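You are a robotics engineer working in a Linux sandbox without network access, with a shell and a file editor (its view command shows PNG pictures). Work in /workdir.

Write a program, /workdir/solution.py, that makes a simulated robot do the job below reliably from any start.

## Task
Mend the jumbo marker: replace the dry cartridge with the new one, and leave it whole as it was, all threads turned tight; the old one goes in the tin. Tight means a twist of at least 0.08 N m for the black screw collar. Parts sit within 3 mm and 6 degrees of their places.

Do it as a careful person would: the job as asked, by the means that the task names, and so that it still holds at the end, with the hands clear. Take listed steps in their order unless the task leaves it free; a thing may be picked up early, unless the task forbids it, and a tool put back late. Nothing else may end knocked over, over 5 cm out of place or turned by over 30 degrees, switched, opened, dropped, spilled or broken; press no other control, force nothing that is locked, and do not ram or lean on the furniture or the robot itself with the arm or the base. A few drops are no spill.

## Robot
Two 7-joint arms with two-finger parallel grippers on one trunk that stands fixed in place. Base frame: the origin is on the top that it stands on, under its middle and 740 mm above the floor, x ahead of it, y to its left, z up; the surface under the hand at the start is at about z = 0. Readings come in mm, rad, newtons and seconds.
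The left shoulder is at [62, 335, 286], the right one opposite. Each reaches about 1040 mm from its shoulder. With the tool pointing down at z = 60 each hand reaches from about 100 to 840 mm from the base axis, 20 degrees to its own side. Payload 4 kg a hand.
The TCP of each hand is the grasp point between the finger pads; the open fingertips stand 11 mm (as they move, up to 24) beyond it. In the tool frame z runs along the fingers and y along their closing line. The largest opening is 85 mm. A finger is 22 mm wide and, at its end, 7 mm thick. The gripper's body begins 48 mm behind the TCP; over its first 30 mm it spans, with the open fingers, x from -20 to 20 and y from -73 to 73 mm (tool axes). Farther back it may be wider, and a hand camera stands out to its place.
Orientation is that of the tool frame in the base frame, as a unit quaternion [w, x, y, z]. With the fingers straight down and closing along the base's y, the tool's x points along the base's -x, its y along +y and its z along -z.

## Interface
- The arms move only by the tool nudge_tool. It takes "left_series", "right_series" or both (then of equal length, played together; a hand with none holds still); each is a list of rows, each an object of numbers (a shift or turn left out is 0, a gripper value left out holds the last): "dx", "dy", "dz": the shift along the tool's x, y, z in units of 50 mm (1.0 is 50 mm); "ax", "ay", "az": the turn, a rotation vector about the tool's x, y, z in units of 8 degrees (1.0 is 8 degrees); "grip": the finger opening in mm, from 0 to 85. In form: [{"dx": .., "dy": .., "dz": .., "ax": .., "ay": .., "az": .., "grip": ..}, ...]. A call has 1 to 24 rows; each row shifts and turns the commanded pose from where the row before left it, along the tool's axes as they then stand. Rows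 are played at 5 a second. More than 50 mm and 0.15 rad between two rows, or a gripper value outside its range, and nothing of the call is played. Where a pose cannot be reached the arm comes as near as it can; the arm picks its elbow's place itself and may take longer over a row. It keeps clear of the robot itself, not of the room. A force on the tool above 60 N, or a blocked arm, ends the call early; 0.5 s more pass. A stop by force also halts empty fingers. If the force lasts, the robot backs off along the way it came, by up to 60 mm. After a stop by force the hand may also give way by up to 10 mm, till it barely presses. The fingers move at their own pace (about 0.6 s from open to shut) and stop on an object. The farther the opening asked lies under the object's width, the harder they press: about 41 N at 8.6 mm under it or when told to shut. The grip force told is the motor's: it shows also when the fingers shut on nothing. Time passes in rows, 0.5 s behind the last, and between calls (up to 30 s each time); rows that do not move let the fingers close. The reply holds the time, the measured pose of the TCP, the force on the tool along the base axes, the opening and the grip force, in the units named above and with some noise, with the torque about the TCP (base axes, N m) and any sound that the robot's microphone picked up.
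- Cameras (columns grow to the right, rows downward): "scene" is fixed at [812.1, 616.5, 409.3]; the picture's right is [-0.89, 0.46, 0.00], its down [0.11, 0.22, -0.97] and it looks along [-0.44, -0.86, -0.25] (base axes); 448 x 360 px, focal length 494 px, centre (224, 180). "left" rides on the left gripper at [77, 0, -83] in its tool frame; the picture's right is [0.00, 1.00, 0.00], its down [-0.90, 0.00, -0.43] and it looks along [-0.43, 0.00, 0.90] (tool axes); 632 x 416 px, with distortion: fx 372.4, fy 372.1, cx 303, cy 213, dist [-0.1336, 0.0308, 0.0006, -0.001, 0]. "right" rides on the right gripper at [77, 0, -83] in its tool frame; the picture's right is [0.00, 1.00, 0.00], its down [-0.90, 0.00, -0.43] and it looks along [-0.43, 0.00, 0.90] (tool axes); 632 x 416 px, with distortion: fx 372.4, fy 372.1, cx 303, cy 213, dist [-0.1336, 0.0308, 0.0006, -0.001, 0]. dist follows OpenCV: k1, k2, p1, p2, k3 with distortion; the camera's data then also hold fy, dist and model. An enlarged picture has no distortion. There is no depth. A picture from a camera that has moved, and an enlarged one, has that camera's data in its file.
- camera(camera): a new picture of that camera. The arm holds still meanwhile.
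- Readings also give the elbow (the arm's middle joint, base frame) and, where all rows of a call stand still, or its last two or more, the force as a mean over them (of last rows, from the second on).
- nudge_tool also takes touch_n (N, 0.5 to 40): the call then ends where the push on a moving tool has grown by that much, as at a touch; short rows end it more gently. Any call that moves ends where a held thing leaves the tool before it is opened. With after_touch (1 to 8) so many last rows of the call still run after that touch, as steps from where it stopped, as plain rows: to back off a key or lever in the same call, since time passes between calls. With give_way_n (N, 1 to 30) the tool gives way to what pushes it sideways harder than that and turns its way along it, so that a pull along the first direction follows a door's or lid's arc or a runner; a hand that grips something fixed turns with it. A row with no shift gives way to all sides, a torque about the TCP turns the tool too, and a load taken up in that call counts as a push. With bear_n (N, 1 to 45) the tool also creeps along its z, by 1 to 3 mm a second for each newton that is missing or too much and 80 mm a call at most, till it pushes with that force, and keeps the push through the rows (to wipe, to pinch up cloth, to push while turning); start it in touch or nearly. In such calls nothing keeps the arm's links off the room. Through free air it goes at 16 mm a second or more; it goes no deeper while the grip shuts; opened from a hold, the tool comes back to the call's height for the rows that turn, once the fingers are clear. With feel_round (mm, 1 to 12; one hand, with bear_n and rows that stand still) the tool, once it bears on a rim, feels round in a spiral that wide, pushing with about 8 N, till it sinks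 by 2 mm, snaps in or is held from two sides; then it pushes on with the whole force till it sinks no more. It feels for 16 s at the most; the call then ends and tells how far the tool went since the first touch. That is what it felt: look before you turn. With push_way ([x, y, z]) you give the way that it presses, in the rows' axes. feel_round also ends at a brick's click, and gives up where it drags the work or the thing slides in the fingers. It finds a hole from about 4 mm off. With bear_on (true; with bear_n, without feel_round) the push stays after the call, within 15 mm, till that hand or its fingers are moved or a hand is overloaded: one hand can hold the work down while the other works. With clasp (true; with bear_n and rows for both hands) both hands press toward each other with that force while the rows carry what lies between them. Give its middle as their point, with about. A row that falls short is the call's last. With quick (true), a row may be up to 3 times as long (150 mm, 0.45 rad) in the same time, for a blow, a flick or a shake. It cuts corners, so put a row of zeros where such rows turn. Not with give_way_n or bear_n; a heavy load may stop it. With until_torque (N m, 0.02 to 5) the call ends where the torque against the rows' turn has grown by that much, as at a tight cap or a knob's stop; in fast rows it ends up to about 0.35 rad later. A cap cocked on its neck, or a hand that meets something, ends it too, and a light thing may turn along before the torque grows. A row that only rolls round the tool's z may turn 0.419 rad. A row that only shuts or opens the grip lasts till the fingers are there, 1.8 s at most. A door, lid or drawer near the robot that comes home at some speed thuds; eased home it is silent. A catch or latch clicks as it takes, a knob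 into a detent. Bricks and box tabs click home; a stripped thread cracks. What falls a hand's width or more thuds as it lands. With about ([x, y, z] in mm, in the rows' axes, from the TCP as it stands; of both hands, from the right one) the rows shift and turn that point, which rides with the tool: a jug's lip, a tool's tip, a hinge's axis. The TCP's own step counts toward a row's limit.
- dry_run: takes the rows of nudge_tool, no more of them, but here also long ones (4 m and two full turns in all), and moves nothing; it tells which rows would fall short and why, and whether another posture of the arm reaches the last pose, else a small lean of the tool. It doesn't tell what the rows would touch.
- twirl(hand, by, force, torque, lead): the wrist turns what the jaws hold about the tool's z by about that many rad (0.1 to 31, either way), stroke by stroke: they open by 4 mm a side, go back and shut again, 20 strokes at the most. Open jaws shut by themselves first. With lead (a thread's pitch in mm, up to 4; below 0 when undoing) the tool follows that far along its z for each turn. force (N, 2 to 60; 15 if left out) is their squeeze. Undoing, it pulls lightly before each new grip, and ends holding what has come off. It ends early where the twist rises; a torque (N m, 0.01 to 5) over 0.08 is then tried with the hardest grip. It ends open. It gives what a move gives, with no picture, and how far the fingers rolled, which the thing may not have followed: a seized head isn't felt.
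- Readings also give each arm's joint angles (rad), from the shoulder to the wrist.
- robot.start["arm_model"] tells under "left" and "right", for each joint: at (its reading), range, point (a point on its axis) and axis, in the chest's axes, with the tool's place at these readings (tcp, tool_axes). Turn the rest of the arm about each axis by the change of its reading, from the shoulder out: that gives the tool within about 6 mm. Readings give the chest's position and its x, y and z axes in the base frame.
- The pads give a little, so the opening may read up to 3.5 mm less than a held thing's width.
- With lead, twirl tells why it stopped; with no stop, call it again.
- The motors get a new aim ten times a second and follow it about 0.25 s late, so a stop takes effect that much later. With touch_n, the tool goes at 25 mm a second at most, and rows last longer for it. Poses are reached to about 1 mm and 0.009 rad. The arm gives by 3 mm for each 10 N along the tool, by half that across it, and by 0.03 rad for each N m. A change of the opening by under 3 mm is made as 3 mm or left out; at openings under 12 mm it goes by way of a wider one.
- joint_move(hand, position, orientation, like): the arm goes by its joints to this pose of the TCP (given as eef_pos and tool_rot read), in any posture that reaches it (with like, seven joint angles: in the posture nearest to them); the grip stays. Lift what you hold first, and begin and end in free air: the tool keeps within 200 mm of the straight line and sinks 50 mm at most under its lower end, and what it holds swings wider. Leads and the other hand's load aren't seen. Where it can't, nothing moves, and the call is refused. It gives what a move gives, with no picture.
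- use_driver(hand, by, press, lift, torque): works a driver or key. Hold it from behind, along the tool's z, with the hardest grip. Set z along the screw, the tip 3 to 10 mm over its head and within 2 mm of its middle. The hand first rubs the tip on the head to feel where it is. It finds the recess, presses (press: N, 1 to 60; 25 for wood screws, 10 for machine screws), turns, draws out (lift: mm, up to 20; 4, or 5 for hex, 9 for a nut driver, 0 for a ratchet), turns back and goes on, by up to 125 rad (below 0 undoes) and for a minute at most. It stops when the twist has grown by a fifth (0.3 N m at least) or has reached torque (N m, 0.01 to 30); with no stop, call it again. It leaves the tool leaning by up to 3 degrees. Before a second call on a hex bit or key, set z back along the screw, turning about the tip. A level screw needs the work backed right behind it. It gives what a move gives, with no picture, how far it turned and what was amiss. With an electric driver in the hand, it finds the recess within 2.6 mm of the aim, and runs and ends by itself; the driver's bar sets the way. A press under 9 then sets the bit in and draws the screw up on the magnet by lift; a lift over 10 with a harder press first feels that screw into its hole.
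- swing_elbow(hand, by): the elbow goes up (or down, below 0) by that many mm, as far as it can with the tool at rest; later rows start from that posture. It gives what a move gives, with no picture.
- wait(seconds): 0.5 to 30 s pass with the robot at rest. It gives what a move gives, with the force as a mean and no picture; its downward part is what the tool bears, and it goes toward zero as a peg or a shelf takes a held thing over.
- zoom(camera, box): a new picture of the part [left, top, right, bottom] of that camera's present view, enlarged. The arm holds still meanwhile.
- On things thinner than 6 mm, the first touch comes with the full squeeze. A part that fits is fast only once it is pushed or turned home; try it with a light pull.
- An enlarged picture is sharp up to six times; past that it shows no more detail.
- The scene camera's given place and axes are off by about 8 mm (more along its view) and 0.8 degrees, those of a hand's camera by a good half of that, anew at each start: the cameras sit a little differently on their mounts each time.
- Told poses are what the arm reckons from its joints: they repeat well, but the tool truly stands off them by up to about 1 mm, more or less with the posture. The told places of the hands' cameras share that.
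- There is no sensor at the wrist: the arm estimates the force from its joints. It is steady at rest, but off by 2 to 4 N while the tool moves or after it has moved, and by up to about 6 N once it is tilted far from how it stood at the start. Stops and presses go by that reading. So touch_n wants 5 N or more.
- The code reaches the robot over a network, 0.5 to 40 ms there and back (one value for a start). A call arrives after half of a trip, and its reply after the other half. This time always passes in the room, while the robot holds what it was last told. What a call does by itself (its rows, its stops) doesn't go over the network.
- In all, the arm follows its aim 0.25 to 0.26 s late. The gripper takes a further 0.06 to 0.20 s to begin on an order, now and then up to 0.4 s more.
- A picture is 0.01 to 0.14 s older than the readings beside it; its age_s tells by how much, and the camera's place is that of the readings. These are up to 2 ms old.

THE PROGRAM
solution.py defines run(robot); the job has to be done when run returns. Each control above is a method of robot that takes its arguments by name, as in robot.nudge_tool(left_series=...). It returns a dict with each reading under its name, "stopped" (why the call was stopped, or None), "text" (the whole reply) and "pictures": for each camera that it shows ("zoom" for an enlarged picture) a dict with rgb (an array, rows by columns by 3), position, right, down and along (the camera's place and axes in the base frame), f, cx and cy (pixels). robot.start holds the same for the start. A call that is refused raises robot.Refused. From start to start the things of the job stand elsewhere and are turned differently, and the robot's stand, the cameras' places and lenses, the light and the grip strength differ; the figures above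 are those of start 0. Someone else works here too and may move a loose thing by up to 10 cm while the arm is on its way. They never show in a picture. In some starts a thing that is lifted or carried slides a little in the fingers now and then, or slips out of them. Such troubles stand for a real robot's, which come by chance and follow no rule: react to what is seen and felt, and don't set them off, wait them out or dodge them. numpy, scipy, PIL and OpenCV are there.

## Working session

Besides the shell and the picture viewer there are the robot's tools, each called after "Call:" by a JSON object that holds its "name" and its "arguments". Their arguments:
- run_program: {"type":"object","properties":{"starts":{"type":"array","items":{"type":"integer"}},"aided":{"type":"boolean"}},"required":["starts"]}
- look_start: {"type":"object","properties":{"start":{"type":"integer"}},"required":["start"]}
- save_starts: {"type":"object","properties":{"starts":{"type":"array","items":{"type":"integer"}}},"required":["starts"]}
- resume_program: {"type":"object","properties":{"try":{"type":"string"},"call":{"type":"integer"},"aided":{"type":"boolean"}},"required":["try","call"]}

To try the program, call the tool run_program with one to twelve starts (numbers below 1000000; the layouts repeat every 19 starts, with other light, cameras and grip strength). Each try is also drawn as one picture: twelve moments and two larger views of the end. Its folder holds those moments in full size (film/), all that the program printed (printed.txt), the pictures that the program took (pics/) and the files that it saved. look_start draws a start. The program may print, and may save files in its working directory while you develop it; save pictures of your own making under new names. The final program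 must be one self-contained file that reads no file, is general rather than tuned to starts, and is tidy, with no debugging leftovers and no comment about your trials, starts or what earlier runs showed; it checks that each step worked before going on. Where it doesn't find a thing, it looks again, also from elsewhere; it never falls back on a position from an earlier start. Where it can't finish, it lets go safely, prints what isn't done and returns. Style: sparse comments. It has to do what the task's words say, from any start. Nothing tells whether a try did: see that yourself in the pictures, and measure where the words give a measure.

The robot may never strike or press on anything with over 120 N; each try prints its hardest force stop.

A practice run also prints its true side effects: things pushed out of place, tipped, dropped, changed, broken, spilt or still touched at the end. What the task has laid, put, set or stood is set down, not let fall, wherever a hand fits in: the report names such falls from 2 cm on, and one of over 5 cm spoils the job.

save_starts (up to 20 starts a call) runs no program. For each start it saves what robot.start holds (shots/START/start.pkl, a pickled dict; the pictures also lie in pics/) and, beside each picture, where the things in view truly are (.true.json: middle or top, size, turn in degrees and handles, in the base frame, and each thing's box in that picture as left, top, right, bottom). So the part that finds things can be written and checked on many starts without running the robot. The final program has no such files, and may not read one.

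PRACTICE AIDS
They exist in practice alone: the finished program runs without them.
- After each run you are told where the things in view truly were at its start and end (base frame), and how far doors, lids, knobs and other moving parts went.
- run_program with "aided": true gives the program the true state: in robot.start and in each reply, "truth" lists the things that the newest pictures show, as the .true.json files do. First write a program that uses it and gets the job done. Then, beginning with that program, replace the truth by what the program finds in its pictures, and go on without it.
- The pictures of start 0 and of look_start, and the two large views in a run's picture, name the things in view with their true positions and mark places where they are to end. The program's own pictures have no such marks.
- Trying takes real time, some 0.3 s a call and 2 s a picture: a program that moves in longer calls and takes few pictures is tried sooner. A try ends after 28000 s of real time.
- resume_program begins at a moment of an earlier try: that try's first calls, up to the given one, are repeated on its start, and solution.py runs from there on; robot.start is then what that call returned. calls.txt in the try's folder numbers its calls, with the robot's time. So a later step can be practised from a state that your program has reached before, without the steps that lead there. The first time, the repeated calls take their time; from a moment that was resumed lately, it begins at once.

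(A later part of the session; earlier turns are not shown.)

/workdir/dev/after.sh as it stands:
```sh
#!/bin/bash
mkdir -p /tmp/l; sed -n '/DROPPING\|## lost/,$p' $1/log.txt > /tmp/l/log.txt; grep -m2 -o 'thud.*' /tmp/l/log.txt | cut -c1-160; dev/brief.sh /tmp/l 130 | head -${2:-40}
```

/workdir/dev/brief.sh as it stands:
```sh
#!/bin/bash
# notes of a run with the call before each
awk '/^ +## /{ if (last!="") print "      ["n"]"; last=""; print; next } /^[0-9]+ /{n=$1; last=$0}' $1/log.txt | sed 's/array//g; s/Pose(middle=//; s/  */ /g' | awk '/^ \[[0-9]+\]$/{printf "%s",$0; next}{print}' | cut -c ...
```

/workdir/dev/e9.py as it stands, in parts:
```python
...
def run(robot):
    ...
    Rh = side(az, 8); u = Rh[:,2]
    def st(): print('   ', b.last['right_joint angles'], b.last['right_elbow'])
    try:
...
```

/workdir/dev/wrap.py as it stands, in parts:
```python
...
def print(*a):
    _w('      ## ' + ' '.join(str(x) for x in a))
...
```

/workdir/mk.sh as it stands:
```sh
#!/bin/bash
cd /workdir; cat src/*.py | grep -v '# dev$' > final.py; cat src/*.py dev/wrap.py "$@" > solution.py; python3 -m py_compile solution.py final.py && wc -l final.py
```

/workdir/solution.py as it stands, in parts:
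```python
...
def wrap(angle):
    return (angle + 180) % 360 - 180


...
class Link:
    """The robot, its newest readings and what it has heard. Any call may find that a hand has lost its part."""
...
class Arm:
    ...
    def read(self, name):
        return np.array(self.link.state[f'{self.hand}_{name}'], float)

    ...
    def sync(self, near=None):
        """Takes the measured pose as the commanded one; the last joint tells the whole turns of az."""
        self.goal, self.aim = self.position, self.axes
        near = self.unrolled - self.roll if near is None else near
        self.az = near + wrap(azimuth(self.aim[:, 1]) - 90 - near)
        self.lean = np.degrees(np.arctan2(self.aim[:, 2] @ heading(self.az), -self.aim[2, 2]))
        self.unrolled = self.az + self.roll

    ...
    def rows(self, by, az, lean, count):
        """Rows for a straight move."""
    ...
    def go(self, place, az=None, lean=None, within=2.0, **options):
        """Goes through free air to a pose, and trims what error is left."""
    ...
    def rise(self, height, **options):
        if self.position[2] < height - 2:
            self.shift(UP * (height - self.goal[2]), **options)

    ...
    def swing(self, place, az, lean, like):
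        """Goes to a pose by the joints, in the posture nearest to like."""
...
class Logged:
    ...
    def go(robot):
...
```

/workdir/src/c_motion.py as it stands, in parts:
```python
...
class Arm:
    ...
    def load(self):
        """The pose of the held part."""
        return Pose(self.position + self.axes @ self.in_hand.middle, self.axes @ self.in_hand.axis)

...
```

```bash
cd /workdir && echo "== 9"; tail -60 runs/029_start9/log.txt | cut -c1-250; echo "== 36"; cat runs/029_start36/log.txt | cut -c1-250
```

```text
== 9
113 nud l t181 [429.3,-1.6,210.0] az14.8 ln-0.1 F[0.9,-0.6,-1.4] Tz-0.19 w35.6 g0 oz81.4 oT0.02 
114 nud l t181 [429.6,-1.7,173.6] az14.8 ln-0.1 F[0.7,0.0,-0.3] Tz-0.11 w35.6 g0 oz81.5 oT-0.01 
115 nud l t183 [430.0,-1.3,137.9] az14.8 ln-0.1 F[0.6,-0.7,-0.3] Tz-0.04 w35.6 g0 oz81.5 oT0.02 touch=8
116 nud l t184 [429.7,-2.0,138.1] az14.8 ln-0.1 F[0.6,-0.3,-0.8] Tz-0.03 w35.6 g0 oz81.5 oT0.0 
117 nud l t185 [429.7,-1.2,138.0] az14.8 ln-0.1 F[-0.3,0.5,-0.3] Tz-0.07 w25.3 g42 oz81.3 oT0.17 
118 nud l t190 [429.7,-1.9,221.3] az14.8 ln-0.1 F[1.3,-1.9,-8.8] Tz-0.06 w19.6 g41 oz85.6 oT-0.25    {DRY(430,-2,157,90,0) BAR(430,-2,105,90,0)}
119 nud l t192 [429.9,-2.0,238.5] az14.8 ln-0.1 F[0.2,-2.0,-8.8] Tz-0.15 w19.6 g41 oz85.6 oT-0.23    {DRY(430,-2,173,90,0)}
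120 nud l t192 [430.1,-1.8,246.2] az14.8 ln-0.1 F[0.3,-0.3,-8.9] Tz-0.17 w19.6 g41 oz85.6 oT-0.26    {DRY(430,-2,181,90,0)}
121 nud l t193 [429.5,-1.3,246.2] az14.8 ln-0.0 F[2.7,-0.9,-9.3] Tz-0.24 w19.6 g41 oz85.4 oT-0.09    {DRY(429,-1,181,90,0) BAR(429,-2,105,90,0)}
122 cam l
      ## inspect dry cartridge [ -0.01  -0.05 -12.76] [0.77 0.02] 0.5393939393939394
123 nud r t195 [431.3,-7.4,87.4] az-74.9 ln-80.5 F[0.1,0.2,-0.5] Tz-0.04 w50.4 g0 oz248.4 oT-0.2    {DRY(429,-1,184,90,0) BAR(429,-1,107,90,0)}
124 nud r t196 [449.2,-76.6,93.1] az-75.0 ln-80.1 F[-0.1,0.0,0.9] Tz0.07 w50.4 g0 oz248.4 oT-0.2    {DRY(429,-1,183,90,0) BAR(429,-2,107,90,0)}
125 nud r t198 [444.2,-69.7,200.5] az-75.0 ln-90.0 F[-1.0,0.8,0.0] Tz-0.13 w50.4 g0 oz248.2 oT-0.21    {BAR(429,-1,107,90,0)}
126 nud r t198 [446.2,-69.8,200.2] az-74.9 ln-90.0 F[-0.9,0.6,-0.6] Tz-0.08 w50.4 g0 oz248.4 oT-0.21 
127 cam l
      ## inspect dry cartridge [ 0.06 -0.16 -0.01] [ 0.83 -0.32] 0.5696969696969697
128 nud r t200 [428.5,-7.4,200.3] az-74.8 ln-90.0 F[-1.3,0.7,-0.6] Tz-0.07 w50.4 g0 oz248.3 oT-0.21 
129 nud r t200 [429.0,-7.9,200.4] az-74.8 ln-90.0 F[-1.1,0.2,-0.9] Tz-0.06 w50.4 g0 oz248.3 oT-0.21 
130 nud r t202 [430.2,-7.7,200.4] az-74.9 ln-90.0 F[1.8,0.0,-0.6] Tz0.03 w19.6 g40 oz248.2 oT-0.27    {DRY(428,-1,183,90,0) BAR(428,-1,107,90,0)}
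131 nud l t204 [426.9,-0.2,251.8] az14.8 ln-0.2 F[-0.4,0.3,-0.8] Tz-0.22 w45.5 g0 oz199.9 oT-0.02    {DRY(427,-1,183,90,0) BAR(427,-1,107,90,0)}
132 nud l t205 [428.7,-1.5,305.2] az14.8 ln-0.0 F[1.5,-0.9,-0.7] Tz-0.25 w45.5 g0 oz200.0 oT-0.03 
133 nud r t206 [429.2,-7.4,209.9] az-74.9 ln-90.0 F[-0.2,-0.4,-1.8] Tz-0.01 w19.6 g41 oz305.0 oT-0.23    {DRY(427,-1,193,90,0) BAR(427,-1,117,90,0)}
134 nud r t209 [454.6,-206.7,219.9] az-74.9 ln-0.4 F[-0.4,0.2,-1.1] Tz-0.15 w19.6 g40 oz304.9 oT-0.23    {DRY(459,-223,213,17,89) BAR(479,-297,213,18,89)}
135 cam r
      ## tin 0.70922375 [ 459.5 -208.    36. ] 92
136 nud r t210 [457.8,-208.1,129.6] az-74.9 ln0.1 F[-1.9,-0.3,-0.7] Tz0.03 w19.6 g41 oz305.0 oT-0.23    {DRY(462,-225,123,16,90) BAR(482,-298,123,17,90)}
137 cam r
      ## tin 0.5967348 [ 458.  -209.5   36. ] 92
138 dry r   {DRY(462,-224,123,16,90)}
139 nud r t211 [457.7,-208.2,244.9] az-75.0 ln-0.1 F[-0.7,-0.5,-1.7] Tz-0.01 w19.6 g41 oz304.9 oT-0.23    {DRY(462,-225,238,16,90) BAR(482,-298,239,17,90)}
140 nud r t212 [450.9,-193.9,244.8] az-68.2 ln0.5 F[1.2,-1.6,-1.6] Tz-0.05 w19.6 g40 oz305.1 oT-0.23    {DRY(457,-210,238,21,90) BAR(486,-281,239,22,90)}
141 nud r t213 [450.2,-194.1,67.2] az-67.8 ln0.7 F[-0.7,-0.7,-0.6] Tz-0.06 w19.6 g41 oz305.1 oT-0.24    {DRY(457,-210,61,21,90) BAR(486,-281,62,22,90)}
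142 nud r t216 [450.9,-193.9,37.2] az-67.8 ln1.0 F[-0.3,-0.1,0.3] Tz-0.1 w19.1 g40 oz305.0 oT-0.24 touch=6.0 >> stopped in row 13 (right hand): the force on the tool changed by as much as was asked; the commanded pose now lies on the row's line, as f
143 nud r t218 [450.7,-194.1,36.9] az-67.8 ln0.5 F[-0.1,-0.7,-0.5] Tz-0.07 w34.1 g0 oz305.0 oT-0.24    {DRY(458,-209,33,-24,101) BAR(486,-278,49,-31,103)}
144 nud r t219 [450.2,-194.6,61.6] az-67.8 ln0.5 F[-0.2,-2.4,-1.7] Tz-0.04 w34.1 g0 oz304.9 oT-0.23 
145 nud r t220 [450.4,-195.8,209.6] az-68.0 ln0.4 F[0.1,-1.3,-1.0] Tz0.09 w85.1 g0 oz304.9 oT-0.24 
146 cam r
      ## tin 0.7771596 [ 459. -211.   36.] 92
147 nud r t221 [457.7,-212.2,209.9] az-88.1 ln-0.1 F[-0.6,-0.4,-1.6] Tz-0.03 w85.1 g0 oz305.0 oT-0.24 
148 cam r
      ## in tin Pose(middle=array([ 453.17, -204.19,   23.09]), axis=array([-0.35,  0.94,  0.  ])) 0.4915254237288136
149 nud l t223 [461.1,119.4,270.2] az14.8 ln-0.0 F[1.9,-0.9,-1.3] Tz-0.03 w45.5 g0 oz209.9 oT-0.03 
150 cam l
      ## board [-0.05  0.11  0.08] [1.   0.82]
151 nud l t224 [491.7,199.0,269.9] az14.8 ln-0.1 F[-0.1,-0.7,-0.4] Tz-0.16 w45.5 g0 oz209.9 oT-0.04 
152 nud r t226 [458.0,-212.1,300.5] az-87.9 ln-0.1 F[-0.1,-0.7,-1.4] Tz0.09 w85.1 g0 oz269.8 oT-0.19 
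153 joi r t229 [468.5,-146.2,300.1] az-74.9 ln-79.9 F[-0.7,0.3,0.1] Tz-0.22 w85.1 g0 oz269.6 oT-0.19 
154 nud r t231 [463.1,-125.9,129.2] az-74.9 ln-80.2 F[-1.5,-0.3,0.6] Tz-0.22 w49.9 g0 oz269.7 oT-0.19 
155 nud r t232 [445.0,-57.9,92.1] az-74.9 ln-80.3 F[-0.9,0.0,-0.1] Tz-0.01 w49.9 g0 oz269.5 oT-0.19 
156 nud r t233 [431.5,-7.7,81.7] az-75.1 ln-80.1 F[-0.6,-1.1,-0.7] Tz-0.11 w49.9 g0 oz269.6 oT-0.18 
157 nud r t234 [431.6,-7.9,81.7] az-75.1 ln-80.2 F[-0.6,-1.1,-0.6] Tz-0.1 w49.9 g0 oz269.6 oT-0.19 
158 nud r t234 [432.4,-8.7,81.5] az-75.1 ln-80.2 F[-0.7,-1.1,-0.6] Tz-0.13 w49.9 g0 oz269.6 oT-0.19 
159 nud r t235 [431.7,-8.0,80.7] az-75.0 ln-80.1 F[0.2,-1.4,0.0] Tz0.0 w49.9 g0 oz269.6 oT-0.19 
160 nud r t236 [431.8,-8.2,80.7] az-75.0 ln-80.2 F[0.0,-0.7,0.1] Tz-0.03 w0.0 g33 oz269.6 oT-0.19 
      ## Stopped: the barrel is not between the right fingers. Not done: fit the new cartridge, fit the nib, fit the collar, fit the cap.
161 nud l t237 [491.7,198.4,269.6] az14.8 ln0.0 F[0.0,-0.9,-0.5] Tz-0.19 w61.6 g0 oz80.8 oT-0.04 
162 nud r t238 [431.8,-8.2,80.7] az-75.1 ln-80.2 F[0.0,-0.6,0.0] Tz-0.05 w50.4 g0 oz269.6 oT-0.2 
163 nud r t240 [450.0,-76.5,93.1] az-75.1 ln-80.2 F[-0.9,0.7,-0.8] Tz-0.14 w50.4 g0 oz269.6 oT-0.2 
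164 nud r t240 [457.2,-105.2,113.0] az-75.0 ln-80.1 F[-0.1,0.2,-0.8] Tz-0.03 w50.4 g0 oz269.5 oT-0.21 
== 36
start   {NEW(491,174,69,45,0) COL(375,49,122,45,0) CAP(375,49,150,45,0) LEAF(273,300,133,42,0) BAR(375,49,63,45,0) TIN(247,-120,23,45,0) BOARD(396,28,22,45,0)}
      ## inject 36 [('cap', 1, 0.9, -70, 0)]
1 nud r t1 [499.4,-335.3,330.7] az0.0 ln0.2 F[0.2,-0.6,-1.4] Tz-0.19 w85.1 g0 oz418.8 oT0.0 
2 nud r t4 [218.9,-102.7,329.9] az0.1 ln0.2 F[-0.2,0.4,0.1] Tz-0.17 w85.1 g0 oz418.8 oT-0.01  >> right hand out of reach, approached as far as the arm can: row 10 (row 10: the arm would meet the robot's body; short by 8.0 mm and 0.0 rad)
3 nud r t5 [219.1,-102.7,329.9] az0.0 ln0.1 F[-0.1,0.5,0.2] Tz-0.17 w85.1 g0 oz418.9 oT-0.02  >> right hand out of reach, approached as far as the arm can: row 1 (row 1: the arm would meet the robot's body; short by 6.0 mm and 0.0 rad)
4 nud r t6 [219.1,-102.8,329.9] az0.0 ln0.1 F[-0.2,0.4,0.2] Tz-0.17 w85.1 g0 oz418.9 oT-0.01  >> right hand out of reach, approached as far as the arm can: row 1 (row 1: the arm would meet the robot's body; short by 7.0 mm and 0.0 rad)
5 nud r t6 [219.1,-102.8,329.9] az0.0 ln0.1 F[-0.2,0.4,0.2] Tz-0.17 w85.1 g0 oz418.9 oT0.0  >> right hand out of reach, approached as far as the arm can: row 1 (row 1: the arm would meet the robot's body; short by 7.0 mm and 0.0 rad)
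      ## Stopped: the right hand did not get to [213.0, -98.0, 330.0]. Not done: take off the cap, take off the collar, take off the nib, lay the dry cartridge in the tin, fit the new cartridge, fit the nib, fit the collar, fit the cap.
6 nud l t7 [332.2,176.9,418.9] az0.0 ln0.0 F[0.1,0.0,0.1] Tz-0.01 w85.1 g0 oz329.9 oT-0.17 
7 nud r t8 [219.1,-102.8,329.9] az0.0 ln0.1 F[0.0,0.4,0.3] Tz-0.18 w85.1 g0 oz418.9 oT0.01 
```

```bash
cd /workdir && echo "== 1"; sed -n '/DROPPING/,$p' runs/029_start1/log.txt | cut -c1-250; echo "== 55";  dev/after.sh runs/029_start55 60; tail -30 runs/029_start55/log.txt | cut -c1-220
```

```text
== 1
      ## DROPPING tilted cap
40 nud l t55 [476.4,53.8,210.2] az89.8 ln-70.0 F[2.3,-3.1,-2.5] Tz-0.24 w43.6 g0 oz81.9 oT0.17  >> heard: thud   {CAP(531,144,24,-20,91)}
41 nud l t58 [476.4,54.0,210.4] az14.9 ln0.0 F[-0.3,-1.3,-0.2] Tz0.16 w43.6 g0 oz81.9 oT0.18    {CAP(534,143,24,-17,91)}
42 nud l t59 [476.2,53.9,210.3] az14.9 ln0.0 F[0.1,-1.0,-0.5] Tz0.12 w43.6 g0 oz81.9 oT0.17 
      ## lost cap [476.2  53.9 210.3]
43 nud l t60 [476.2,53.9,210.2] az14.9 ln0.0 F[0.0,-1.0,-0.5] Tz0.13 w46.8 g0 oz81.9 oT0.18 
44 nud l t61 [476.2,53.2,269.7] az15.1 ln0.1 F[-0.5,-0.3,-0.1] Tz0.03 w46.8 g0 oz81.9 oT0.17 
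45 nud l t62 [489.8,201.4,270.0] az15.1 ln-0.0 F[1.3,-0.1,0.3] Tz0.12 w46.8 g0 oz81.9 oT0.17 
46 nud r t63 [431.9,-6.9,81.8] az-75.1 ln-80.0 F[-0.7,1.4,-3.0] Tz0.17 w50.4 g0 oz269.4 oT0.2 
47 nud r t65 [449.9,-74.5,93.8] az-75.1 ln-79.8 F[0.3,1.1,-2.8] Tz0.27 w50.4 g0 oz269.5 oT0.19 
48 nud r t66 [450.6,-74.7,300.1] az-75.1 ln-79.6 F[-0.9,1.8,-6.1] Tz0.0 w50.4 g0 oz269.3 oT0.19 
49 joi r t68 [468.7,-144.5,300.0] az-75.1 ln-79.8 F[-1.6,1.8,-2.4] Tz-0.03 w50.4 g0 oz269.5 oT0.19 
50 joint_move REFUSED it found no way there; nothing moved
51 nud r t71 [399.6,-369.6,328.6] az0.2 ln0.0 F[1.8,1.2,-0.2] Tz0.02 w50.4 g0 oz269.3 oT0.21 
52 joint_move REFUSED it found no way there; nothing moved
      ## Stopped: it found no way there; nothing moved. Not done: take off the cap, take off the collar, take off the nib, lay the dry cartridge in the tin, fit the new cartridge, fit the nib, fit the collar, fit the cap.
53 nud l t72 [490.1,200.8,269.3] az14.9 ln-0.0 F[2.0,-0.5,0.3] Tz0.19 w62.8 g0 oz328.8 oT0.03 
54 nud r t73 [399.8,-369.6,328.7] az0.1 ln0.0 F[1.8,1.3,-0.3] Tz0.02 w66.4 g0 oz269.3 oT0.2 
== 55
thud   {COL(580,36,26,42,90)}
 ## DROPPING tilted collar
 [94] ## lost collar [546.5 101.2 210.4]
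 [106] ## spotted collar 0.8825684 [579.5 36.7 25.3] 132
 [121] ## examined ([579.7 , 35.57, 25.62]), axis=([ 0.66, -0.75, -0.01])) 0.7191011235955056
 [128] ## votes [ 0.81 0. 0.44 -0.21] ([579.75, 35.54, 25.37]), axis=([ 0.66, -0.75, -0.02])) 0.7777777777777778
 [132] ## board [ 0.17 -0.41 0.07] [1. 0.9]
 [144] ## sight nib [ 0.25 0.15 -0.3 ] 0.9385964912280702
 [155] ## inspect nib [-0.12 -0.72 1.43] [-1.64 -0.21] 0.8333333333333334
 [159] ## inspect nib [-0.04 -0.16 0.68] [-2.07 -0.08] 0.9696969696969697
 [170] ## sight dry cartridge [ 0.34 0.1 -0.38] 0.7481481481481481
 [181] ## sight dry cartridge [-0.05 -0.21 27. ] 0.6304347826086957
 [191] ## inspect dry cartridge [ 0.06 -0.76 0.44] [-0.3 0.21] 0.6054054054054054
 [195] ## inspect dry cartridge [-0.11 -0.13 -0.21] [-0.23 0.21] 0.6010928961748634
 [202] ## tin 0.6675126 [ 246.78 -120.46 36. ] 44
 [204] ## tin 0.62615585 [ 247.78 -119.46 36. ] 44
 [213] ## tin 0.7952991 [ 246.28 -120.96 36. ] 44
 [215] ## in tin ([ 245.52, -117.84, 22.95]), axis=([0.43, 0.9 , 0. ])) 0.9396551724137931
 [218] ## board [ 0.31 -0.16 0.12] [1. 0.88]
 [228] ## refind new cartridge [ 0.06 -0.09 -0. ] 0.8243243243243243
 [238] ## inspect new cartridge [ 0.15 -0.34 -0.08] [-0.06 -0.55] 0.7197802197802198
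 [242] ## inspect new cartridge [-0.02 0.11 0.14] [-0.12 -0.44] 0.8382352941176471
 [253] ## sight new cartridge [ 0.7 -0.52 33.65] 0.8192771084337349
 [261] ## sight new cartridge [ 0.49 -0.7 0.21] 0.5294117647058824
 [263] ## refind nib [-0.03 0.3 -0. ] 0.7
 [275] ## inspect nib [ 0.16 -0.47 0.78] [-0.41 -0.39] 0.6515151515151515
 [279] ## inspect nib [-0.51 -0.33 0.06] [-0.13 -0.68] 0.6601941747572816
 [288] ## sight nib [ 0.75 -0.67 0.13] 0.9137931034482759
 [292] ## Stopped: the left hand did not get to [580.0, 36.0, 210.0]. Not done: fit the collar, fit the cap.
272 nud l t381 [527.8,135.7,81.3] az14.8 ln0.2 F[-0.6,-0.5,-1.5] Tz-0.15 w11.8 g18 oz81.5 oT0.08    {NIB(527,136,62,16,1)}
273 nud l t382 [527.3,135.6,210.6] az14.8 ln0.2 F[-1.6,-0.1,-1.3] Tz-0.05 w11.5 g17 oz81.5 oT0.1    {NIB(527,136,192,28,1)}
274 nud l t384 [374.8,47.5,209.7] az14.8 ln0.2 F[-0.3,0.4,-0.4] Tz-0.02 w11.5 g17 oz81.5 oT0.1    {NIB(374,48,191,28,1)}
275 cam l   {NIB(375,48,191,28,1)}
      ## inspect nib [ 0.16 -0.47  0.78] [-0.41 -0.39] 0.6515151515151515
276 nud l t384 [376.0,47.9,182.7] az14.8 ln0.1 F[-0.6,-0.2,0.4] Tz-0.18 w11.5 g17 oz81.5 oT0.08    {NIB(375,48,164,28,1)}
277 nud l t386 [375.4,48.0,170.8] az14.8 ln0.2 F[-1.2,-0.2,1.4] Tz-0.1 w11.5 g17 oz81.5 oT0.1 touch=6.0   {NIB(375,48,152,28,1)}
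278 cam l
279 cam r
      ## inspect nib [-0.51 -0.33  0.06] [-0.13 -0.68] 0.6601941747572816
280 nud l t386 [376.7,48.0,171.0] az14.8 ln0.2 F[-1.1,-1.2,0.1] Tz-0.08 w11.5 g17 oz81.5 oT0.1    {NIB(376,48,152,28,1)}
281 nud l t387 [375.9,48.1,170.7] az14.8 ln0.2 F[-1.6,0.2,-0.9] Tz-0.09 w11.5 g18 oz81.5 oT0.07    {NIB(375,48,152,28,1)}
282 nud l t390 [376.0,48.6,156.7] az14.8 ln0.2 F[-1.6,0.8,0.7] Tz-0.04 w11.5 g17 oz81.5 oT0.17 touch=6.0 >> stopped in row 10 (left hand): the force on the tool changed by as much as was asked; the commanded pose now lie
283 nud l t391 [376.0,48.6,156.6] az14.8 ln0.2 F[-1.7,0.7,0.1] Tz-0.04 w27.8 g0 oz81.5 oT0.18    {NIB(375,49,138,28,0)}
284 nud l t392 [376.5,48.8,181.9] az14.8 ln0.2 F[-2.1,-0.7,-1.6] Tz-0.09 w27.8 g0 oz81.5 oT0.19 
285 nud l t393 [375.9,48.8,210.1] az14.8 ln0.2 F[-1.9,-0.4,-1.4] Tz-0.08 w27.8 g0 oz81.5 oT0.16 
286 nud l t394 [375.9,48.0,210.3] az14.8 ln0.2 F[-2.4,-1.2,-1.0] Tz-0.06 w49.6 g0 oz81.5 oT0.18 
287 cam l
288 cam r
      ## sight nib [ 0.75 -0.67  0.13] 0.9137931034482759
289 nud l t395 [494.5,41.5,210.5] az15.2 ln0.2 F[-2.0,-1.0,0.1] Tz0.04 w85.1 g0 oz81.5 oT0.17  >> left hand out of reach, approached as far as the arm can: row 4 (row 4: joint 1 at its end (1 is at the shoulder); short b
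290 nud l t396 [503.6,42.1,211.8] az15.7 ln0.1 F[-2.2,0.2,-1.9] Tz0.0 w85.1 g0 oz81.5 oT0.15  >> left hand out of reach, approached as far as the arm can: row 1 (row 1: joint 1 at its end (1 is at the shoulder); short by
291 nud l t397 [507.6,42.5,211.5] az15.7 ln0.1 F[-3.2,0.1,-1.1] Tz-0.04 w85.1 g0 oz81.5 oT0.18  >> left hand out of reach, approached as far as the arm can: row 1 (row 1: joint 1 at its end (1 is at the shoulder); short 
292 nud l t397 [510.2,42.6,211.9] az16.1 ln0.5 F[-2.3,0.4,0.8] Tz-0.07 w85.1 g0 oz81.5 oT0.17  >> left hand out of reach, approached as far as the arm can: row 1 (row 1: joint 1 at its end (1 is at the shoulder); short b
      ## Stopped: the left hand did not get to [580.0, 36.0, 210.0]. Not done: fit the collar, fit the cap.
293 nud l t398 [510.1,42.5,211.9] az16.1 ln0.5 F[-2.2,0.2,0.6] Tz-0.07 w85.1 g0 oz81.5 oT0.17 
294 nud l t399 [509.3,44.8,242.7] az16.1 ln0.5 F[-2.0,-0.3,-1.1] Tz-0.12 w85.1 g0 oz81.5 oT0.18  >> left hand out of reach, approached as far as the arm can: row 2 (row 2: joint 1 at its end (1 is at the shoulder); short
295 nud r t400 [377.1,40.5,81.5] az-74.9 ln-80.0 F[2.3,-0.8,-2.1] Tz0.17 w50.3 g0 oz242.2 oT-0.12    {NIB(376,49,138,28,0)}
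296 nud r t401 [395.4,-27.4,94.0] az-74.9 ln-79.9 F[2.0,-0.5,-3.9] Tz0.21 w50.3 g0 oz242.3 oT-0.12 
297 nud r t402 [403.3,-56.3,113.4] az-75.1 ln-79.9 F[3.2,-1.5,0.3] Tz0.25 w50.3 g0 oz242.2 oT-0.09 
```

```bash
cd /workdir && sed -n '/^9[0-9] /,/^118 /p' runs/029_start9/log.txt | cut -c1-230 | tail -32; python3 - <<'EOF'
import pickle, numpy as np
s = pickle.load(open('shots/0/start.pkl','rb'))
for h in 'left','right':
    m = s['arm_model'][h]
    print(h); 
    for k,v in m.items(): print('  ',k, np.round(v,2).tolist() if not isinstance(v,str) else v)
EOF
ls runs/029_start55; grep -n '^28[6-9]\|^29[0-2]' runs/029_start55/calls.txt | cut -c1-400; grep '^289' runs/029_start55/log.txt
```

```text
90 nud l t159 [429.1,-2.0,199.4] az14.8 ln0.0 F[1.0,-0.3,-0.7] Tz-0.14 w28.4 g0 oz81.5 oT0.03 
91 nud l t161 [430.1,-1.8,168.4] az14.8 ln0.0 F[0.6,-2.3,-0.1] Tz-0.22 w28.4 g0 oz81.5 oT0.06 touch=8
92 nud l t162 [430.1,-1.9,168.8] az14.8 ln0.0 F[0.6,-2.3,-0.1] Tz-0.22 w28.4 g0 oz81.5 oT0.04 
93 nud l t162 [428.5,-1.9,168.9] az14.8 ln0.0 F[1.6,-1.6,-0.1] Tz-0.3 w28.4 g0 oz81.5 oT0.04 
94 nud l t163 [428.5,-2.0,169.0] az14.8 ln0.0 F[1.6,-1.6,0.0] Tz-0.3 w11.7 g17 oz81.5 oT0.01    {NIB(430,-1,150,88,0)}
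95 nud l t165 [428.7,-2.1,182.2] az14.8 ln0.0 F[-0.8,-0.5,-0.1] Tz-0.18 w11.7 g17 oz81.5 oT0.04    {NIB(430,-2,163,88,0)}
96 dry l   {NIB(430,-1,163,88,0)}
97 nud l t166 [429.0,-1.5,210.0] az14.8 ln0.1 F[0.9,-0.9,-0.8] Tz-0.17 w11.7 g17 oz81.5 oT0.01    {NIB(430,-1,191,88,0)}
98 nud l t167 [477.4,169.2,210.0] az14.8 ln0.0 F[0.8,-1.2,-0.5] Tz-0.17 w11.7 g18 oz81.4 oT0.06    {NIB(478,170,191,88,0)}
99 cam l
      ## inspect nib [ 0.15 -0.49  1.32] [-1.3 -0.5] 0.9714285714285714
100 nud l t168 [476.2,168.6,80.8] az14.8 ln0.0 F[-0.2,-1.0,-0.8] Tz-0.12 w11.7 g17 oz81.6 oT0.02    {NIB(477,169,62,88,0)}
101 nud l t170 [476.2,169.4,68.8] az14.8 ln0.0 F[0.9,-1.5,-1.1] Tz-0.18 w11.7 g17 oz81.5 oT0.03 touch=6.0   {NIB(477,170,50,88,0)}
102 cam l
      ## inspect nib [-0.11 -0.2   0.5 ] [-1.85 -1.07] 0.9857142857142858
103 nud l t171 [477.6,169.4,69.1] az14.8 ln-1.8 F[0.6,-1.2,-0.1] Tz-0.05 w11.7 g17 oz81.5 oT0.06    {NIB(478,170,50,88,2)}
104 nud l t171 [477.7,169.4,69.1] az14.7 ln-1.8 F[0.5,-1.2,0.1] Tz-0.05 w11.7 g17 oz81.5 oT0.03 
105 nud l t172 [476.3,169.3,69.0] az14.7 ln-1.8 F[0.9,0.2,-0.5] Tz-0.11 w11.7 g17 oz81.5 oT0.02    {NIB(477,170,50,88,2)}
106 nud l t174 [476.2,169.3,56.1] az14.7 ln-1.8 F[0.6,-1.0,-0.5] Tz-0.17 w11.7 g17 oz81.5 oT0.02 touch=6.0 >> stopped in row 10 (left hand): the force on the tool changed by as much as was asked; the commanded pose now lies on the
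107 nud l t175 [476.2,169.2,56.0] az14.7 ln-1.8 F[1.0,-1.0,-1.2] Tz-0.17 w27.5 g0 oz81.5 oT0.02    {NIB(476,169,37,88,0)}
108 nud l t177 [476.6,169.6,81.0] az14.7 ln-1.8 F[1.0,-1.4,-2.4] Tz-0.08 w27.5 g0 oz81.5 oT0.01 
109 nud l t178 [476.5,169.4,210.4] az14.7 ln-1.7 F[0.8,-0.4,-1.0] Tz-0.17 w27.5 g0 oz81.4 oT0.02 
110 nud l t180 [428.9,-1.4,210.2] az14.9 ln0.0 F[1.8,0.2,-0.6] Tz-0.17 w49.5 g0 oz81.5 oT-0.01 
111 cam l
112 cam r
      ## sight dry cartridge [-0.89 -0.75 11.52] 0.7964071856287425
113 nud l t181 [429.3,-1.6,210.0] az14.8 ln-0.1 F[0.9,-0.6,-1.4] Tz-0.19 w35.6 g0 oz81.4 oT0.02 
114 nud l t181 [429.6,-1.7,173.6] az14.8 ln-0.1 F[0.7,0.0,-0.3] Tz-0.11 w35.6 g0 oz81.5 oT-0.01 
115 nud l t183 [430.0,-1.3,137.9] az14.8 ln-0.1 F[0.6,-0.7,-0.3] Tz-0.04 w35.6 g0 oz81.5 oT0.02 touch=8
116 nud l t184 [429.7,-2.0,138.1] az14.8 ln-0.1 F[0.6,-0.3,-0.8] Tz-0.03 w35.6 g0 oz81.5 oT0.0 
117 nud l t185 [429.7,-1.2,138.0] az14.8 ln-0.1 F[-0.3,0.5,-0.3] Tz-0.07 w25.3 g42 oz81.3 oT0.17 
118 nud l t190 [429.7,-1.9,221.3] az14.8 ln-0.1 F[1.3,-1.9,-8.8] Tz-0.06 w19.6 g41 oz85.6 oT-0.25    {DRY(430,-2,157,90,0) BAR(430,-2,105,90,0)}
left
   at [0.45, 0.01, -0.07, 1.59, 0.0, 1.54, 2.62]
   range [[-3.05, 3.05], [-2.2, 2.2], [-3.05, 3.05], [0.03, 2.53], [-3.05, 3.05], [-2.04, 2.04], [-3.05, 3.05]]
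   point [[60.0, 330.0, -128.3], [62.4, 334.8, 0.0], [67.2, 339.6, 210.4], [66.0, 333.1, 420.8], [243.5, 223.9, 413.8], [335.3, 171.0, 410.2], [335.2, 170.8, 242.8]]
   axis [[0.0, 0.0, -1.0], [0.44, 0.9, 0.0], [0.01, -0.0, 1.0], [0.5, 0.87, -0.0], [0.87, -0.5, -0.03], [0.5, 0.87, -0.0], [0.0, -0.0, -1.0]]
calls.txt
film
film.png
log.txt
pics
printed.txt
solution.py
286:286 393.8 s nudge_tool
287:287 393.8 s camera
288:288 393.9 s camera
289:289 395.3 s nudge_tool
290:290 396.0 s nudge_tool
291:291 396.7 s nudge_tool
292:292 397.4 s nudge_tool
289 nud l t395 [494.5,41.5,210.5] az15.2 ln0.2 F[-2.0,-1.0,0.1] Tz0.04 w85.1 g0 oz81.5 oT0.17  >> left hand out of reach, approached as far as the arm can: row 4 (row 4: joint 1 at its end (1 is at the shoulder); short by 17.0 mm and 0.0 rad)Traceback (most recent call last):
  File "<stdin>", line 6, in <module>
    return _wrapfunc(a, 'round', decimals=decimals, out=out)
    return _wrapit(obj, method, *args, **kwds)
    result = getattr(arr, method)(*args, **kwds)
numpy._core._exceptions._UFuncOutputCastingError: Cannot cast ufunc 'multiply' output from dtype('float64') to dtype('bool') with casting rule 'same_kind'
```

```bash
cd /workdir && sed -n '/^2[0-9] /,/^90 /p' runs/029_start9/log.txt | cut -c1-250 | head -85; for d in runs/02[0-9]_start*; do echo "$d $(grep -o 'BAR([^)]*)' $d/log.txt | awk -F, '{print $3}' | sort -un | tr '\n' ' ')"; done
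```

```text
20 cam r
21 nud r t36 [443.5,-59.0,91.7] az-74.8 ln-80.2 F[0.0,0.7,-0.6] Tz-0.02 w50.4 g0 oz269.9 oT-0.21 
22 cam r
      ## right [-6.32  4.17  0.62 -0.31  0.46 -0.12] [1.   0.87 0.7  0.7 ]
23 nud r t37 [430.2,-8.5,81.2] az-74.9 ln-80.1 F[-0.4,-0.8,0.7] Tz0.05 w50.4 g0 oz270.0 oT-0.21 
24 nud r t38 [431.4,-8.5,81.1] az-75.1 ln-80.1 F[-1.1,-0.8,0.3] Tz-0.09 w49.9 g0 oz270.0 oT-0.21 
25 nud r t38 [431.4,-8.6,81.0] az-75.1 ln-80.1 F[-1.3,-0.9,0.2] Tz-0.13 w49.9 g0 oz270.0 oT-0.2 
26 nud r t39 [431.4,-8.6,81.0] az-74.9 ln-80.1 F[-1.3,-0.8,0.3] Tz-0.12 w49.9 g0 oz270.0 oT-0.21 
27 nud r t40 [431.3,-8.7,82.3] az-75.0 ln-80.1 F[0.0,-0.1,1.2] Tz0.05 w28.8 g40 oz270.0 oT-0.21    {COL(429,0,122,90,0) CAP(429,0,150,90,0) BAR(429,0,63,90,0)}
28 nud l t42 [430.0,-1.3,209.8] az15.1 ln0.0 F[1.5,0.0,-1.9] Tz-0.19 w50.4 g0 oz82.3 oT0.03 
29 cam l
30 cam r
      ## sight cap [-1.67 -0.53  0.05] 1.0
31 nud l t43 [428.6,-0.9,210.1] az15.1 ln0.0 F[1.5,0.2,-1.1] Tz-0.16 w46.4 g0 oz82.3 oT0.04 
32 nud l t44 [428.6,-1.1,199.9] az15.1 ln0.0 F[0.1,-1.2,-0.5] Tz-0.05 w46.4 g0 oz82.3 oT0.02 
33 nud l t46 [428.5,-1.5,160.4] az15.1 ln0.0 F[0.9,0.2,-1.2] Tz-0.11 w46.4 g0 oz82.3 oT0.07 touch=8
34 nud l t47 [428.7,-1.2,160.3] az15.1 ln0.0 F[1.4,-0.5,-1.6] Tz-0.11 w46.4 g0 oz82.3 oT0.07 
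35 nud l t49 [428.7,-1.1,160.5] az15.1 ln0.0 F[0.5,-0.4,-0.3] Tz-0.13 w29.7 g41 oz82.3 oT0.07    {COL(429,-1,122,90,0) CAP(429,-1,150,90,0)}
36 nud l t51 [428.1,-0.3,181.5] az15.1 ln0.1 F[4.5,-2.5,-20.0] Tz-0.05 w29.7 g41 oz90.8 oT0.05    {COL(429,0,143,91,1) CAP(428,0,172,90,1) BAR(429,0,84,91,1)}
37 dry l
38 nud l t53 [428.2,-0.4,208.6] az15.1 ln-0.1 F[0.8,-0.6,0.0] Tz-0.08 w29.7 g41 oz81.4 oT0.02  >> heard: pop   {COL(429,-1,134,90,0) CAP(429,0,199,90,0) BAR(429,-1,75,90,0)}
39 nud l t54 [501.0,78.2,210.4] az15.1 ln0.0 F[0.2,-0.5,-1.1] Tz-0.09 w29.7 g41 oz81.5 oT0.02    {CAP(501,79,200,90,0)}
40 cam l   {NIB(429,-1,150,88,0)}
      ## inspect cap [-0.08  0.01  1.11] [-0.84  1.25] 0.6938775510204082
41 nud l t56 [500.5,79.4,53.0] az15.1 ln0.0 F[1.4,-0.9,-1.1] Tz0.02 w29.7 g41 oz81.6 oT0.03    {CAP(501,80,43,90,0)}
42 nud l t57 [500.4,79.6,40.8] az15.1 ln-0.1 F[0.7,-0.6,0.1] Tz-0.12 w29.7 g41 oz81.5 oT0.04 touch=6.0   {CAP(501,80,31,90,0)}
43 nud l t59 [501.3,79.3,37.3] az15.1 ln-0.1 F[0.5,-1.0,-0.7] Tz-0.13 w29.7 g41 oz81.5 oT0.03 touch=6.0 >> stopped in row 6 (left hand): the force on the tool changed by as much as was asked; the commanded pose now lies on the row's line, as far alon
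44 nud l t60 [501.2,79.3,37.2] az15.1 ln-0.1 F[0.7,-1.1,-1.2] Tz-0.14 w46.9 g0 oz81.5 oT0.02    {CAP(501,80,27,91,0)}
45 nud l t61 [500.7,79.0,62.5] az15.1 ln0.0 F[0.1,-0.7,-2.0] Tz-0.22 w46.9 g0 oz81.4 oT0.0 
46 nud l t62 [501.1,78.9,210.2] az15.1 ln0.0 F[1.1,-2.4,-0.9] Tz-0.22 w46.9 g0 oz81.4 oT0.0 
47 nud l t64 [427.2,-1.4,209.1] az15.1 ln0.1 F[0.6,-0.2,-1.8] Tz-0.13 w49.5 g0 oz81.4 oT0.01 
48 cam l
49 cam r
      ## sight collar [-1.19 -0.47 11.45] 0.6706586826347305
50 nud l t65 [428.4,-1.3,209.3] az-15.1 ln0.1 F[1.6,0.8,-0.7] Tz-0.05 w49.5 g0 oz81.5 oT0.02 
51 nud l t66 [428.8,-1.4,137.7] az-15.1 ln0.1 F[1.8,-1.5,-0.1] Tz-0.24 w49.5 g0 oz81.5 oT0.01 
52 nud l t68 [428.8,-0.9,137.8] az-14.9 ln0.1 F[2.7,0.6,0.0] Tz-0.24 w31.9 g40 oz81.4 oT0.0 
53 nud l t73 [429.0,-1.3,139.0] az-185.4 ln-0.2 F[2.9,0.1,-0.2] Tz-0.11 w31.9 g41 oz81.5 oT-0.01    {COL(429,-1,135,-80,0)}
54 nud l t76 [428.8,-1.2,139.5] az-75.3 ln-0.2 F[1.7,0.6,-0.2] Tz-0.4 w31.9 g40 oz81.5 oT-0.03    {COL(429,-1,135,30,0)}
55 nud l t78 [428.7,-1.4,139.5] az-75.2 ln-0.2 F[1.1,-0.6,-0.8] Tz-0.22 w44.9 g0 oz81.5 oT0.0    {BAR(429,0,75,90,0)}
56 nud l t83 [428.4,-1.0,135.6] az-264.6 ln-0.2 F[1.2,-1.2,-0.3] Tz-0.17 w44.9 g0 oz81.5 oT0.02    {BAR(429,-1,75,90,0)}
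57 nud l t86 [428.8,-1.2,133.8] az-15.1 ln0.1 F[1.2,-1.0,-0.3] Tz-0.12 w44.9 g0 oz81.5 oT0.03 
58 nud l t88 [428.6,-1.1,133.7] az-15.1 ln0.1 F[0.4,0.3,-0.8] Tz-0.12 w31.9 g41 oz81.3 oT0.02 
59 nud l t93 [429.4,-1.1,134.7] az-185.6 ln0.0 F[4.5,1.0,-1.0] Tz-0.22 w31.9 g41 oz81.5 oT-0.08    {COL(429,-1,136,-140,0)}
60 nud l t96 [429.0,-0.9,135.5] az-75.2 ln-0.1 F[3.4,0.2,-1.6] Tz-0.05 w31.9 g41 oz81.5 oT0.2    {COL(429,-1,137,-30,0)}
61 nud l t97 [428.6,-1.5,135.3] az-75.2 ln-0.1 F[1.0,-1.3,-0.7] Tz-0.15 w44.9 g0 oz81.5 oT0.09    {BAR(429,0,75,90,0)}
62 nud l t102 [428.8,-1.1,134.3] az-264.7 ln-0.1 F[0.8,-0.9,-0.1] Tz-0.23 w44.9 g0 oz81.5 oT0.1    {BAR(429,-1,75,90,0)}
63 nud l t106 [428.4,-1.2,133.6] az-15.1 ln0.1 F[0.4,-0.9,0.5] Tz-0.11 w44.9 g0 oz81.5 oT0.09 
64 nud l t107 [428.6,-1.0,133.8] az-15.1 ln0.0 F[0.0,-0.8,0.2] Tz-0.07 w31.9 g40 oz81.4 oT0.11 
65 nud l t112 [429.6,-0.9,134.7] az-185.5 ln0.0 F[2.2,0.5,0.1] Tz-0.33 w31.9 g41 oz81.5 oT0.06    {COL(429,-1,138,160,0)}
66 nud l t116 [428.6,-1.0,135.3] az-75.0 ln-0.3 F[1.9,1.4,0.5] Tz-0.16 w31.9 g41 oz81.5 oT0.25    {COL(429,-1,139,-90,0)}
67 nud l t117 [428.6,-1.2,135.4] az-75.0 ln-0.2 F[0.9,-0.5,0.8] Tz-0.07 w44.9 g0 oz81.5 oT0.15 
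68 nud l t122 [428.6,-0.7,134.4] az-264.8 ln0.2 F[0.4,-0.6,0.2] Tz-0.13 w44.9 g0 oz81.5 oT0.15 
69 nud l t126 [428.6,-1.1,133.9] az-15.2 ln0.1 F[1.1,-1.8,-0.7] Tz-0.22 w44.9 g0 oz81.5 oT0.14    {NIB(429,-1,150,87,0)}
70 nud l t127 [428.7,-1.0,133.9] az-15.2 ln0.1 F[1.5,-0.7,-0.7] Tz-0.23 w31.7 g40 oz81.4 oT0.17 
71 nud l t132 [429.2,-1.5,134.7] az-185.7 ln0.0 F[2.7,1.6,-1.0] Tz-0.15 w31.7 g41 oz81.4 oT0.13    {NIB(429,-1,150,88,0) COL(429,-1,140,100,0)}
72 nud l t135 [428.9,-1.0,135.4] az-75.5 ln-0.1 F[0.5,0.1,-0.4] Tz-0.03 w31.7 g41 oz81.5 oT0.07    {NIB(429,-1,150,87,0) COL(429,-1,140,-150,0)}
73 nud l t137 [428.7,-0.9,155.5] az-75.5 ln0.0 F[1.3,-0.4,-1.6] Tz-0.18 w31.7 g41 oz81.5 oT0.06 touch=8   {COL(429,-1,161,-150,0)}
74 nud l t138 [428.5,-0.9,191.0] az-75.5 ln0.0 F[0.8,-1.4,-1.0] Tz-0.03 w31.7 g41 oz81.5 oT0.06    {COL(429,-2,196,-150,0)}
75 dry l
76 nud l t139 [428.5,-1.4,209.6] az-75.5 ln0.0 F[-0.4,-1.5,-1.1] Tz-0.12 w31.7 g41 oz81.5 oT0.04    {COL(429,-2,215,-150,0)}
77 nud l t141 [556.5,137.9,209.3] az-75.2 ln0.1 F[1.3,-0.3,-1.5] Tz-0.08 w31.7 g41 oz81.6 oT0.07    {COL(557,137,219,-150,0)}
78 cam l   {DRY(429,-1,86,90,0)}
      ## inspect collar [-0.32  0.05 -3.11] [0.11 0.13] 0.15196078431372548
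79 nud l t142 [556.5,138.7,51.6] az-75.0 ln0.1 F[1.5,-0.3,-0.6] Tz-0.08 w31.7 g41 oz81.6 oT0.06    {COL(556,138,61,-150,0)}
80 nud l t144 [556.3,138.2,39.6] az-75.0 ln-0.0 F[0.8,-0.7,-0.8] Tz-0.2 w31.7 g41 oz81.5 oT0.06 touch=6.0   {COL(556,138,49,-150,0)}
81 nud l t146 [556.7,137.8,32.4] az-75.0 ln0.0 F[0.1,0.1,-0.7] Tz-0.1 w31.7 g41 oz81.5 oT0.04 touch=6.0 >> stopped in row 7 (left hand): the force on the tool changed by as much as was asked; the commanded pose now lies on the row's line, as far alon
82 nud l t147 [556.1,138.2,32.4] az-75.0 ln0.0 F[0.0,0.0,-0.7] Tz-0.08 w48.4 g0 oz81.5 oT0.06    {COL(556,138,30,-150,0)}
83 nud l t148 [556.5,137.9,57.5] az-75.0 ln0.0 F[0.9,-0.7,-0.1] Tz-0.02 w48.4 g0 oz81.5 oT0.05 
84 nud l t149 [556.7,138.2,210.4] az-75.0 ln-0.1 F[1.2,-0.7,-0.2] Tz-0.11 w48.4 g0 oz81.4 oT0.04 
85 nud l t155 [465.5,39.7,209.7] az-266.1 ln0.2 F[0.5,-1.2,0.3] Tz-0.05 w48.4 g0 oz81.5 oT0.03 
86 nud l t157 [428.7,-0.9,209.8] az14.8 ln0.0 F[0.1,0.2,-1.1] Tz-0.25 w48.4 g0 oz81.5 oT0.06 
87 cam l
88 cam r
      ## sight nib [-0.81 -0.96 11.98] 0.782258064516129
89 nud l t158 [429.4,-1.7,209.4] az14.8 ln0.0 F[0.5,-0.9,-0.8] Tz-0.2 w28.4 g0 oz81.5 oT0.04 
90 nud l t159 [429.1,-2.0,199.4] az14.8 ln0.0 F[1.0,-0.3,-0.7] Tz-0.14 w28.4 g0 oz81.5 oT0.03 
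runs/020_start1 63 
runs/021_start12 63 64 70 
runs/021_start17 63 64 67 
runs/021_start2 63 66 
runs/021_start22 63 
runs/021_start27 63 64 71 
runs/021_start30 63 64 68 
runs/021_start33 63 64 67 
runs/021_start5 63 68 
runs/022_start1 63 
runs/023_start17 63 67 69 
runs/023_start2 63 66 
runs/023_start22 63 64 70 
runs/024_start17 63 64 67 
runs/024_start2 63 67 
runs/024_start22 63 70 
runs/025_start1 63 71 72 
runs/025_start2 63 64 66 
runs/025_start3 63 70 
runs/025_start4 63 64 70 
runs/025_start5 63 66 
runs/025_start6 63 71 
runs/025_start7 63 69 
runs/025_start8 63 68 
runs/026_start6 63 
runs/027_start1 63 71 
runs/027_start10 63 67 
runs/027_start17 63 67 
runs/027_start2 63 
runs/027_start3 63 70 
runs/027_start4 63 64 
runs/027_start6 63 67 68 71 
runs/027_start7 63 69 
runs/027_start8 63 68 
runs/027_start9 63 67 
runs/028_start1 63 
runs/028_start10 63 64 68 
runs/028_start17 63 66 
runs/028_start2 63 66 
runs/028_start6 63 71 72 
runs/028_start7 63 64 70 
runs/028_start8 63 64 68 
runs/028_start9 63 67 
runs/029_start1 63 
runs/029_start17 63 67 
runs/029_start36 63 
runs/029_start55 63 71 
runs/029_start9 49 50 62 63 75 84 105 107 117 123 213 239 
```

```bash
cd /workdir && python3 - <<'EOF'
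s = open('dev/wrap.py').read()
s = s.replace("""oT{rep[o+'_ft_torque'][2]} {opts}\"""", """J{np.round(rep[h+'_joint angles'], 1).tolist()} {opts}\"""")
open('dev/wrap.py','w').write(s)
EOF
grep -n "J{" dev/wrap.py | cut -c1-80; ./mk.sh; cat >> solution.py <<'EOF'
def _run(robot):
    link = Link(robot); left, right = link.arms
    print(left.read('joint angles'), left.read('elbow'), right.read('joint angles'), right.read('elbow'))
    left.sync(15)
    for p in (580, 36, 210), (500, 36, 210), (375, 49, 330):
        print(robot.dry_run(left_series=left.rows(np.array(p) - left.goal, 15, 0, 16))['text'])
    left.rise(330)
    left.swing(left.position, 15, 0, [0.45, 0.2, 0, 1.6, 0, 1.5, 0.5])
    left.go(np.array([580, 36, 210.]))
EOF
```

```text
37:                line += f" t{rep['clock']:.0f} {rep[h+'_eef_pos']} az{az:.1f}
1224 final.py
```

Call:
{"name": "resume_program", "arguments": {"try": "029_start55", "call": 288, "aided": true}}

```text
start 55: the program ran to its end; ended at 405 s after 6 calls; force stops 0; side effects: jumbo barrel is still touched; picture: runs/030_start55/film.png
truly, at the start (base frame, mm): cartridge middle [491.0, 174.0, 69.0], turned 45.0 degrees; black screw collar middle [375.0, 49.0, 122.0], turned 45.0 degrees; jumbo marker cap middle [375.0, 49.0, 150.0], turned 45.0 degrees; tin top [247.0, -120.0, 13.0], turned 45.0 degrees; jumbo marker leaflet middle [273.0, 299.0, 133.0], turned 42.0 degrees; jumbo marker barrel middle [375.0, 49.0, 63.0], turned 45.0 degrees; refill work board middle [396.0, 28.0, 22.0], turned 45.0 degrees
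truly, at the end (base frame, mm): cartridge middle [375.0, 49.0, 74.0], turned 45.0 degrees; felt nib middle [375.0, 49.0, 138.0], turned 28.0 degrees; black screw collar middle [579.0, 37.0, 26.0], turned 42.0 degrees; jumbo marker cap middle [481.0, 57.0, 27.0], turned -135.0 degrees; jumbo marker barrel middle [375.0, 49.0, 63.0], turned 45.0 degrees; refill work board middle [396.0, 28.0, 22.0], turned 45.0 degrees; tin middle [248.0, -120.0, 23.0], turned 45.0 degrees; jumbo marker leaflet middle [273.0, 299.0, 133.0], turned 42.0 degrees
```

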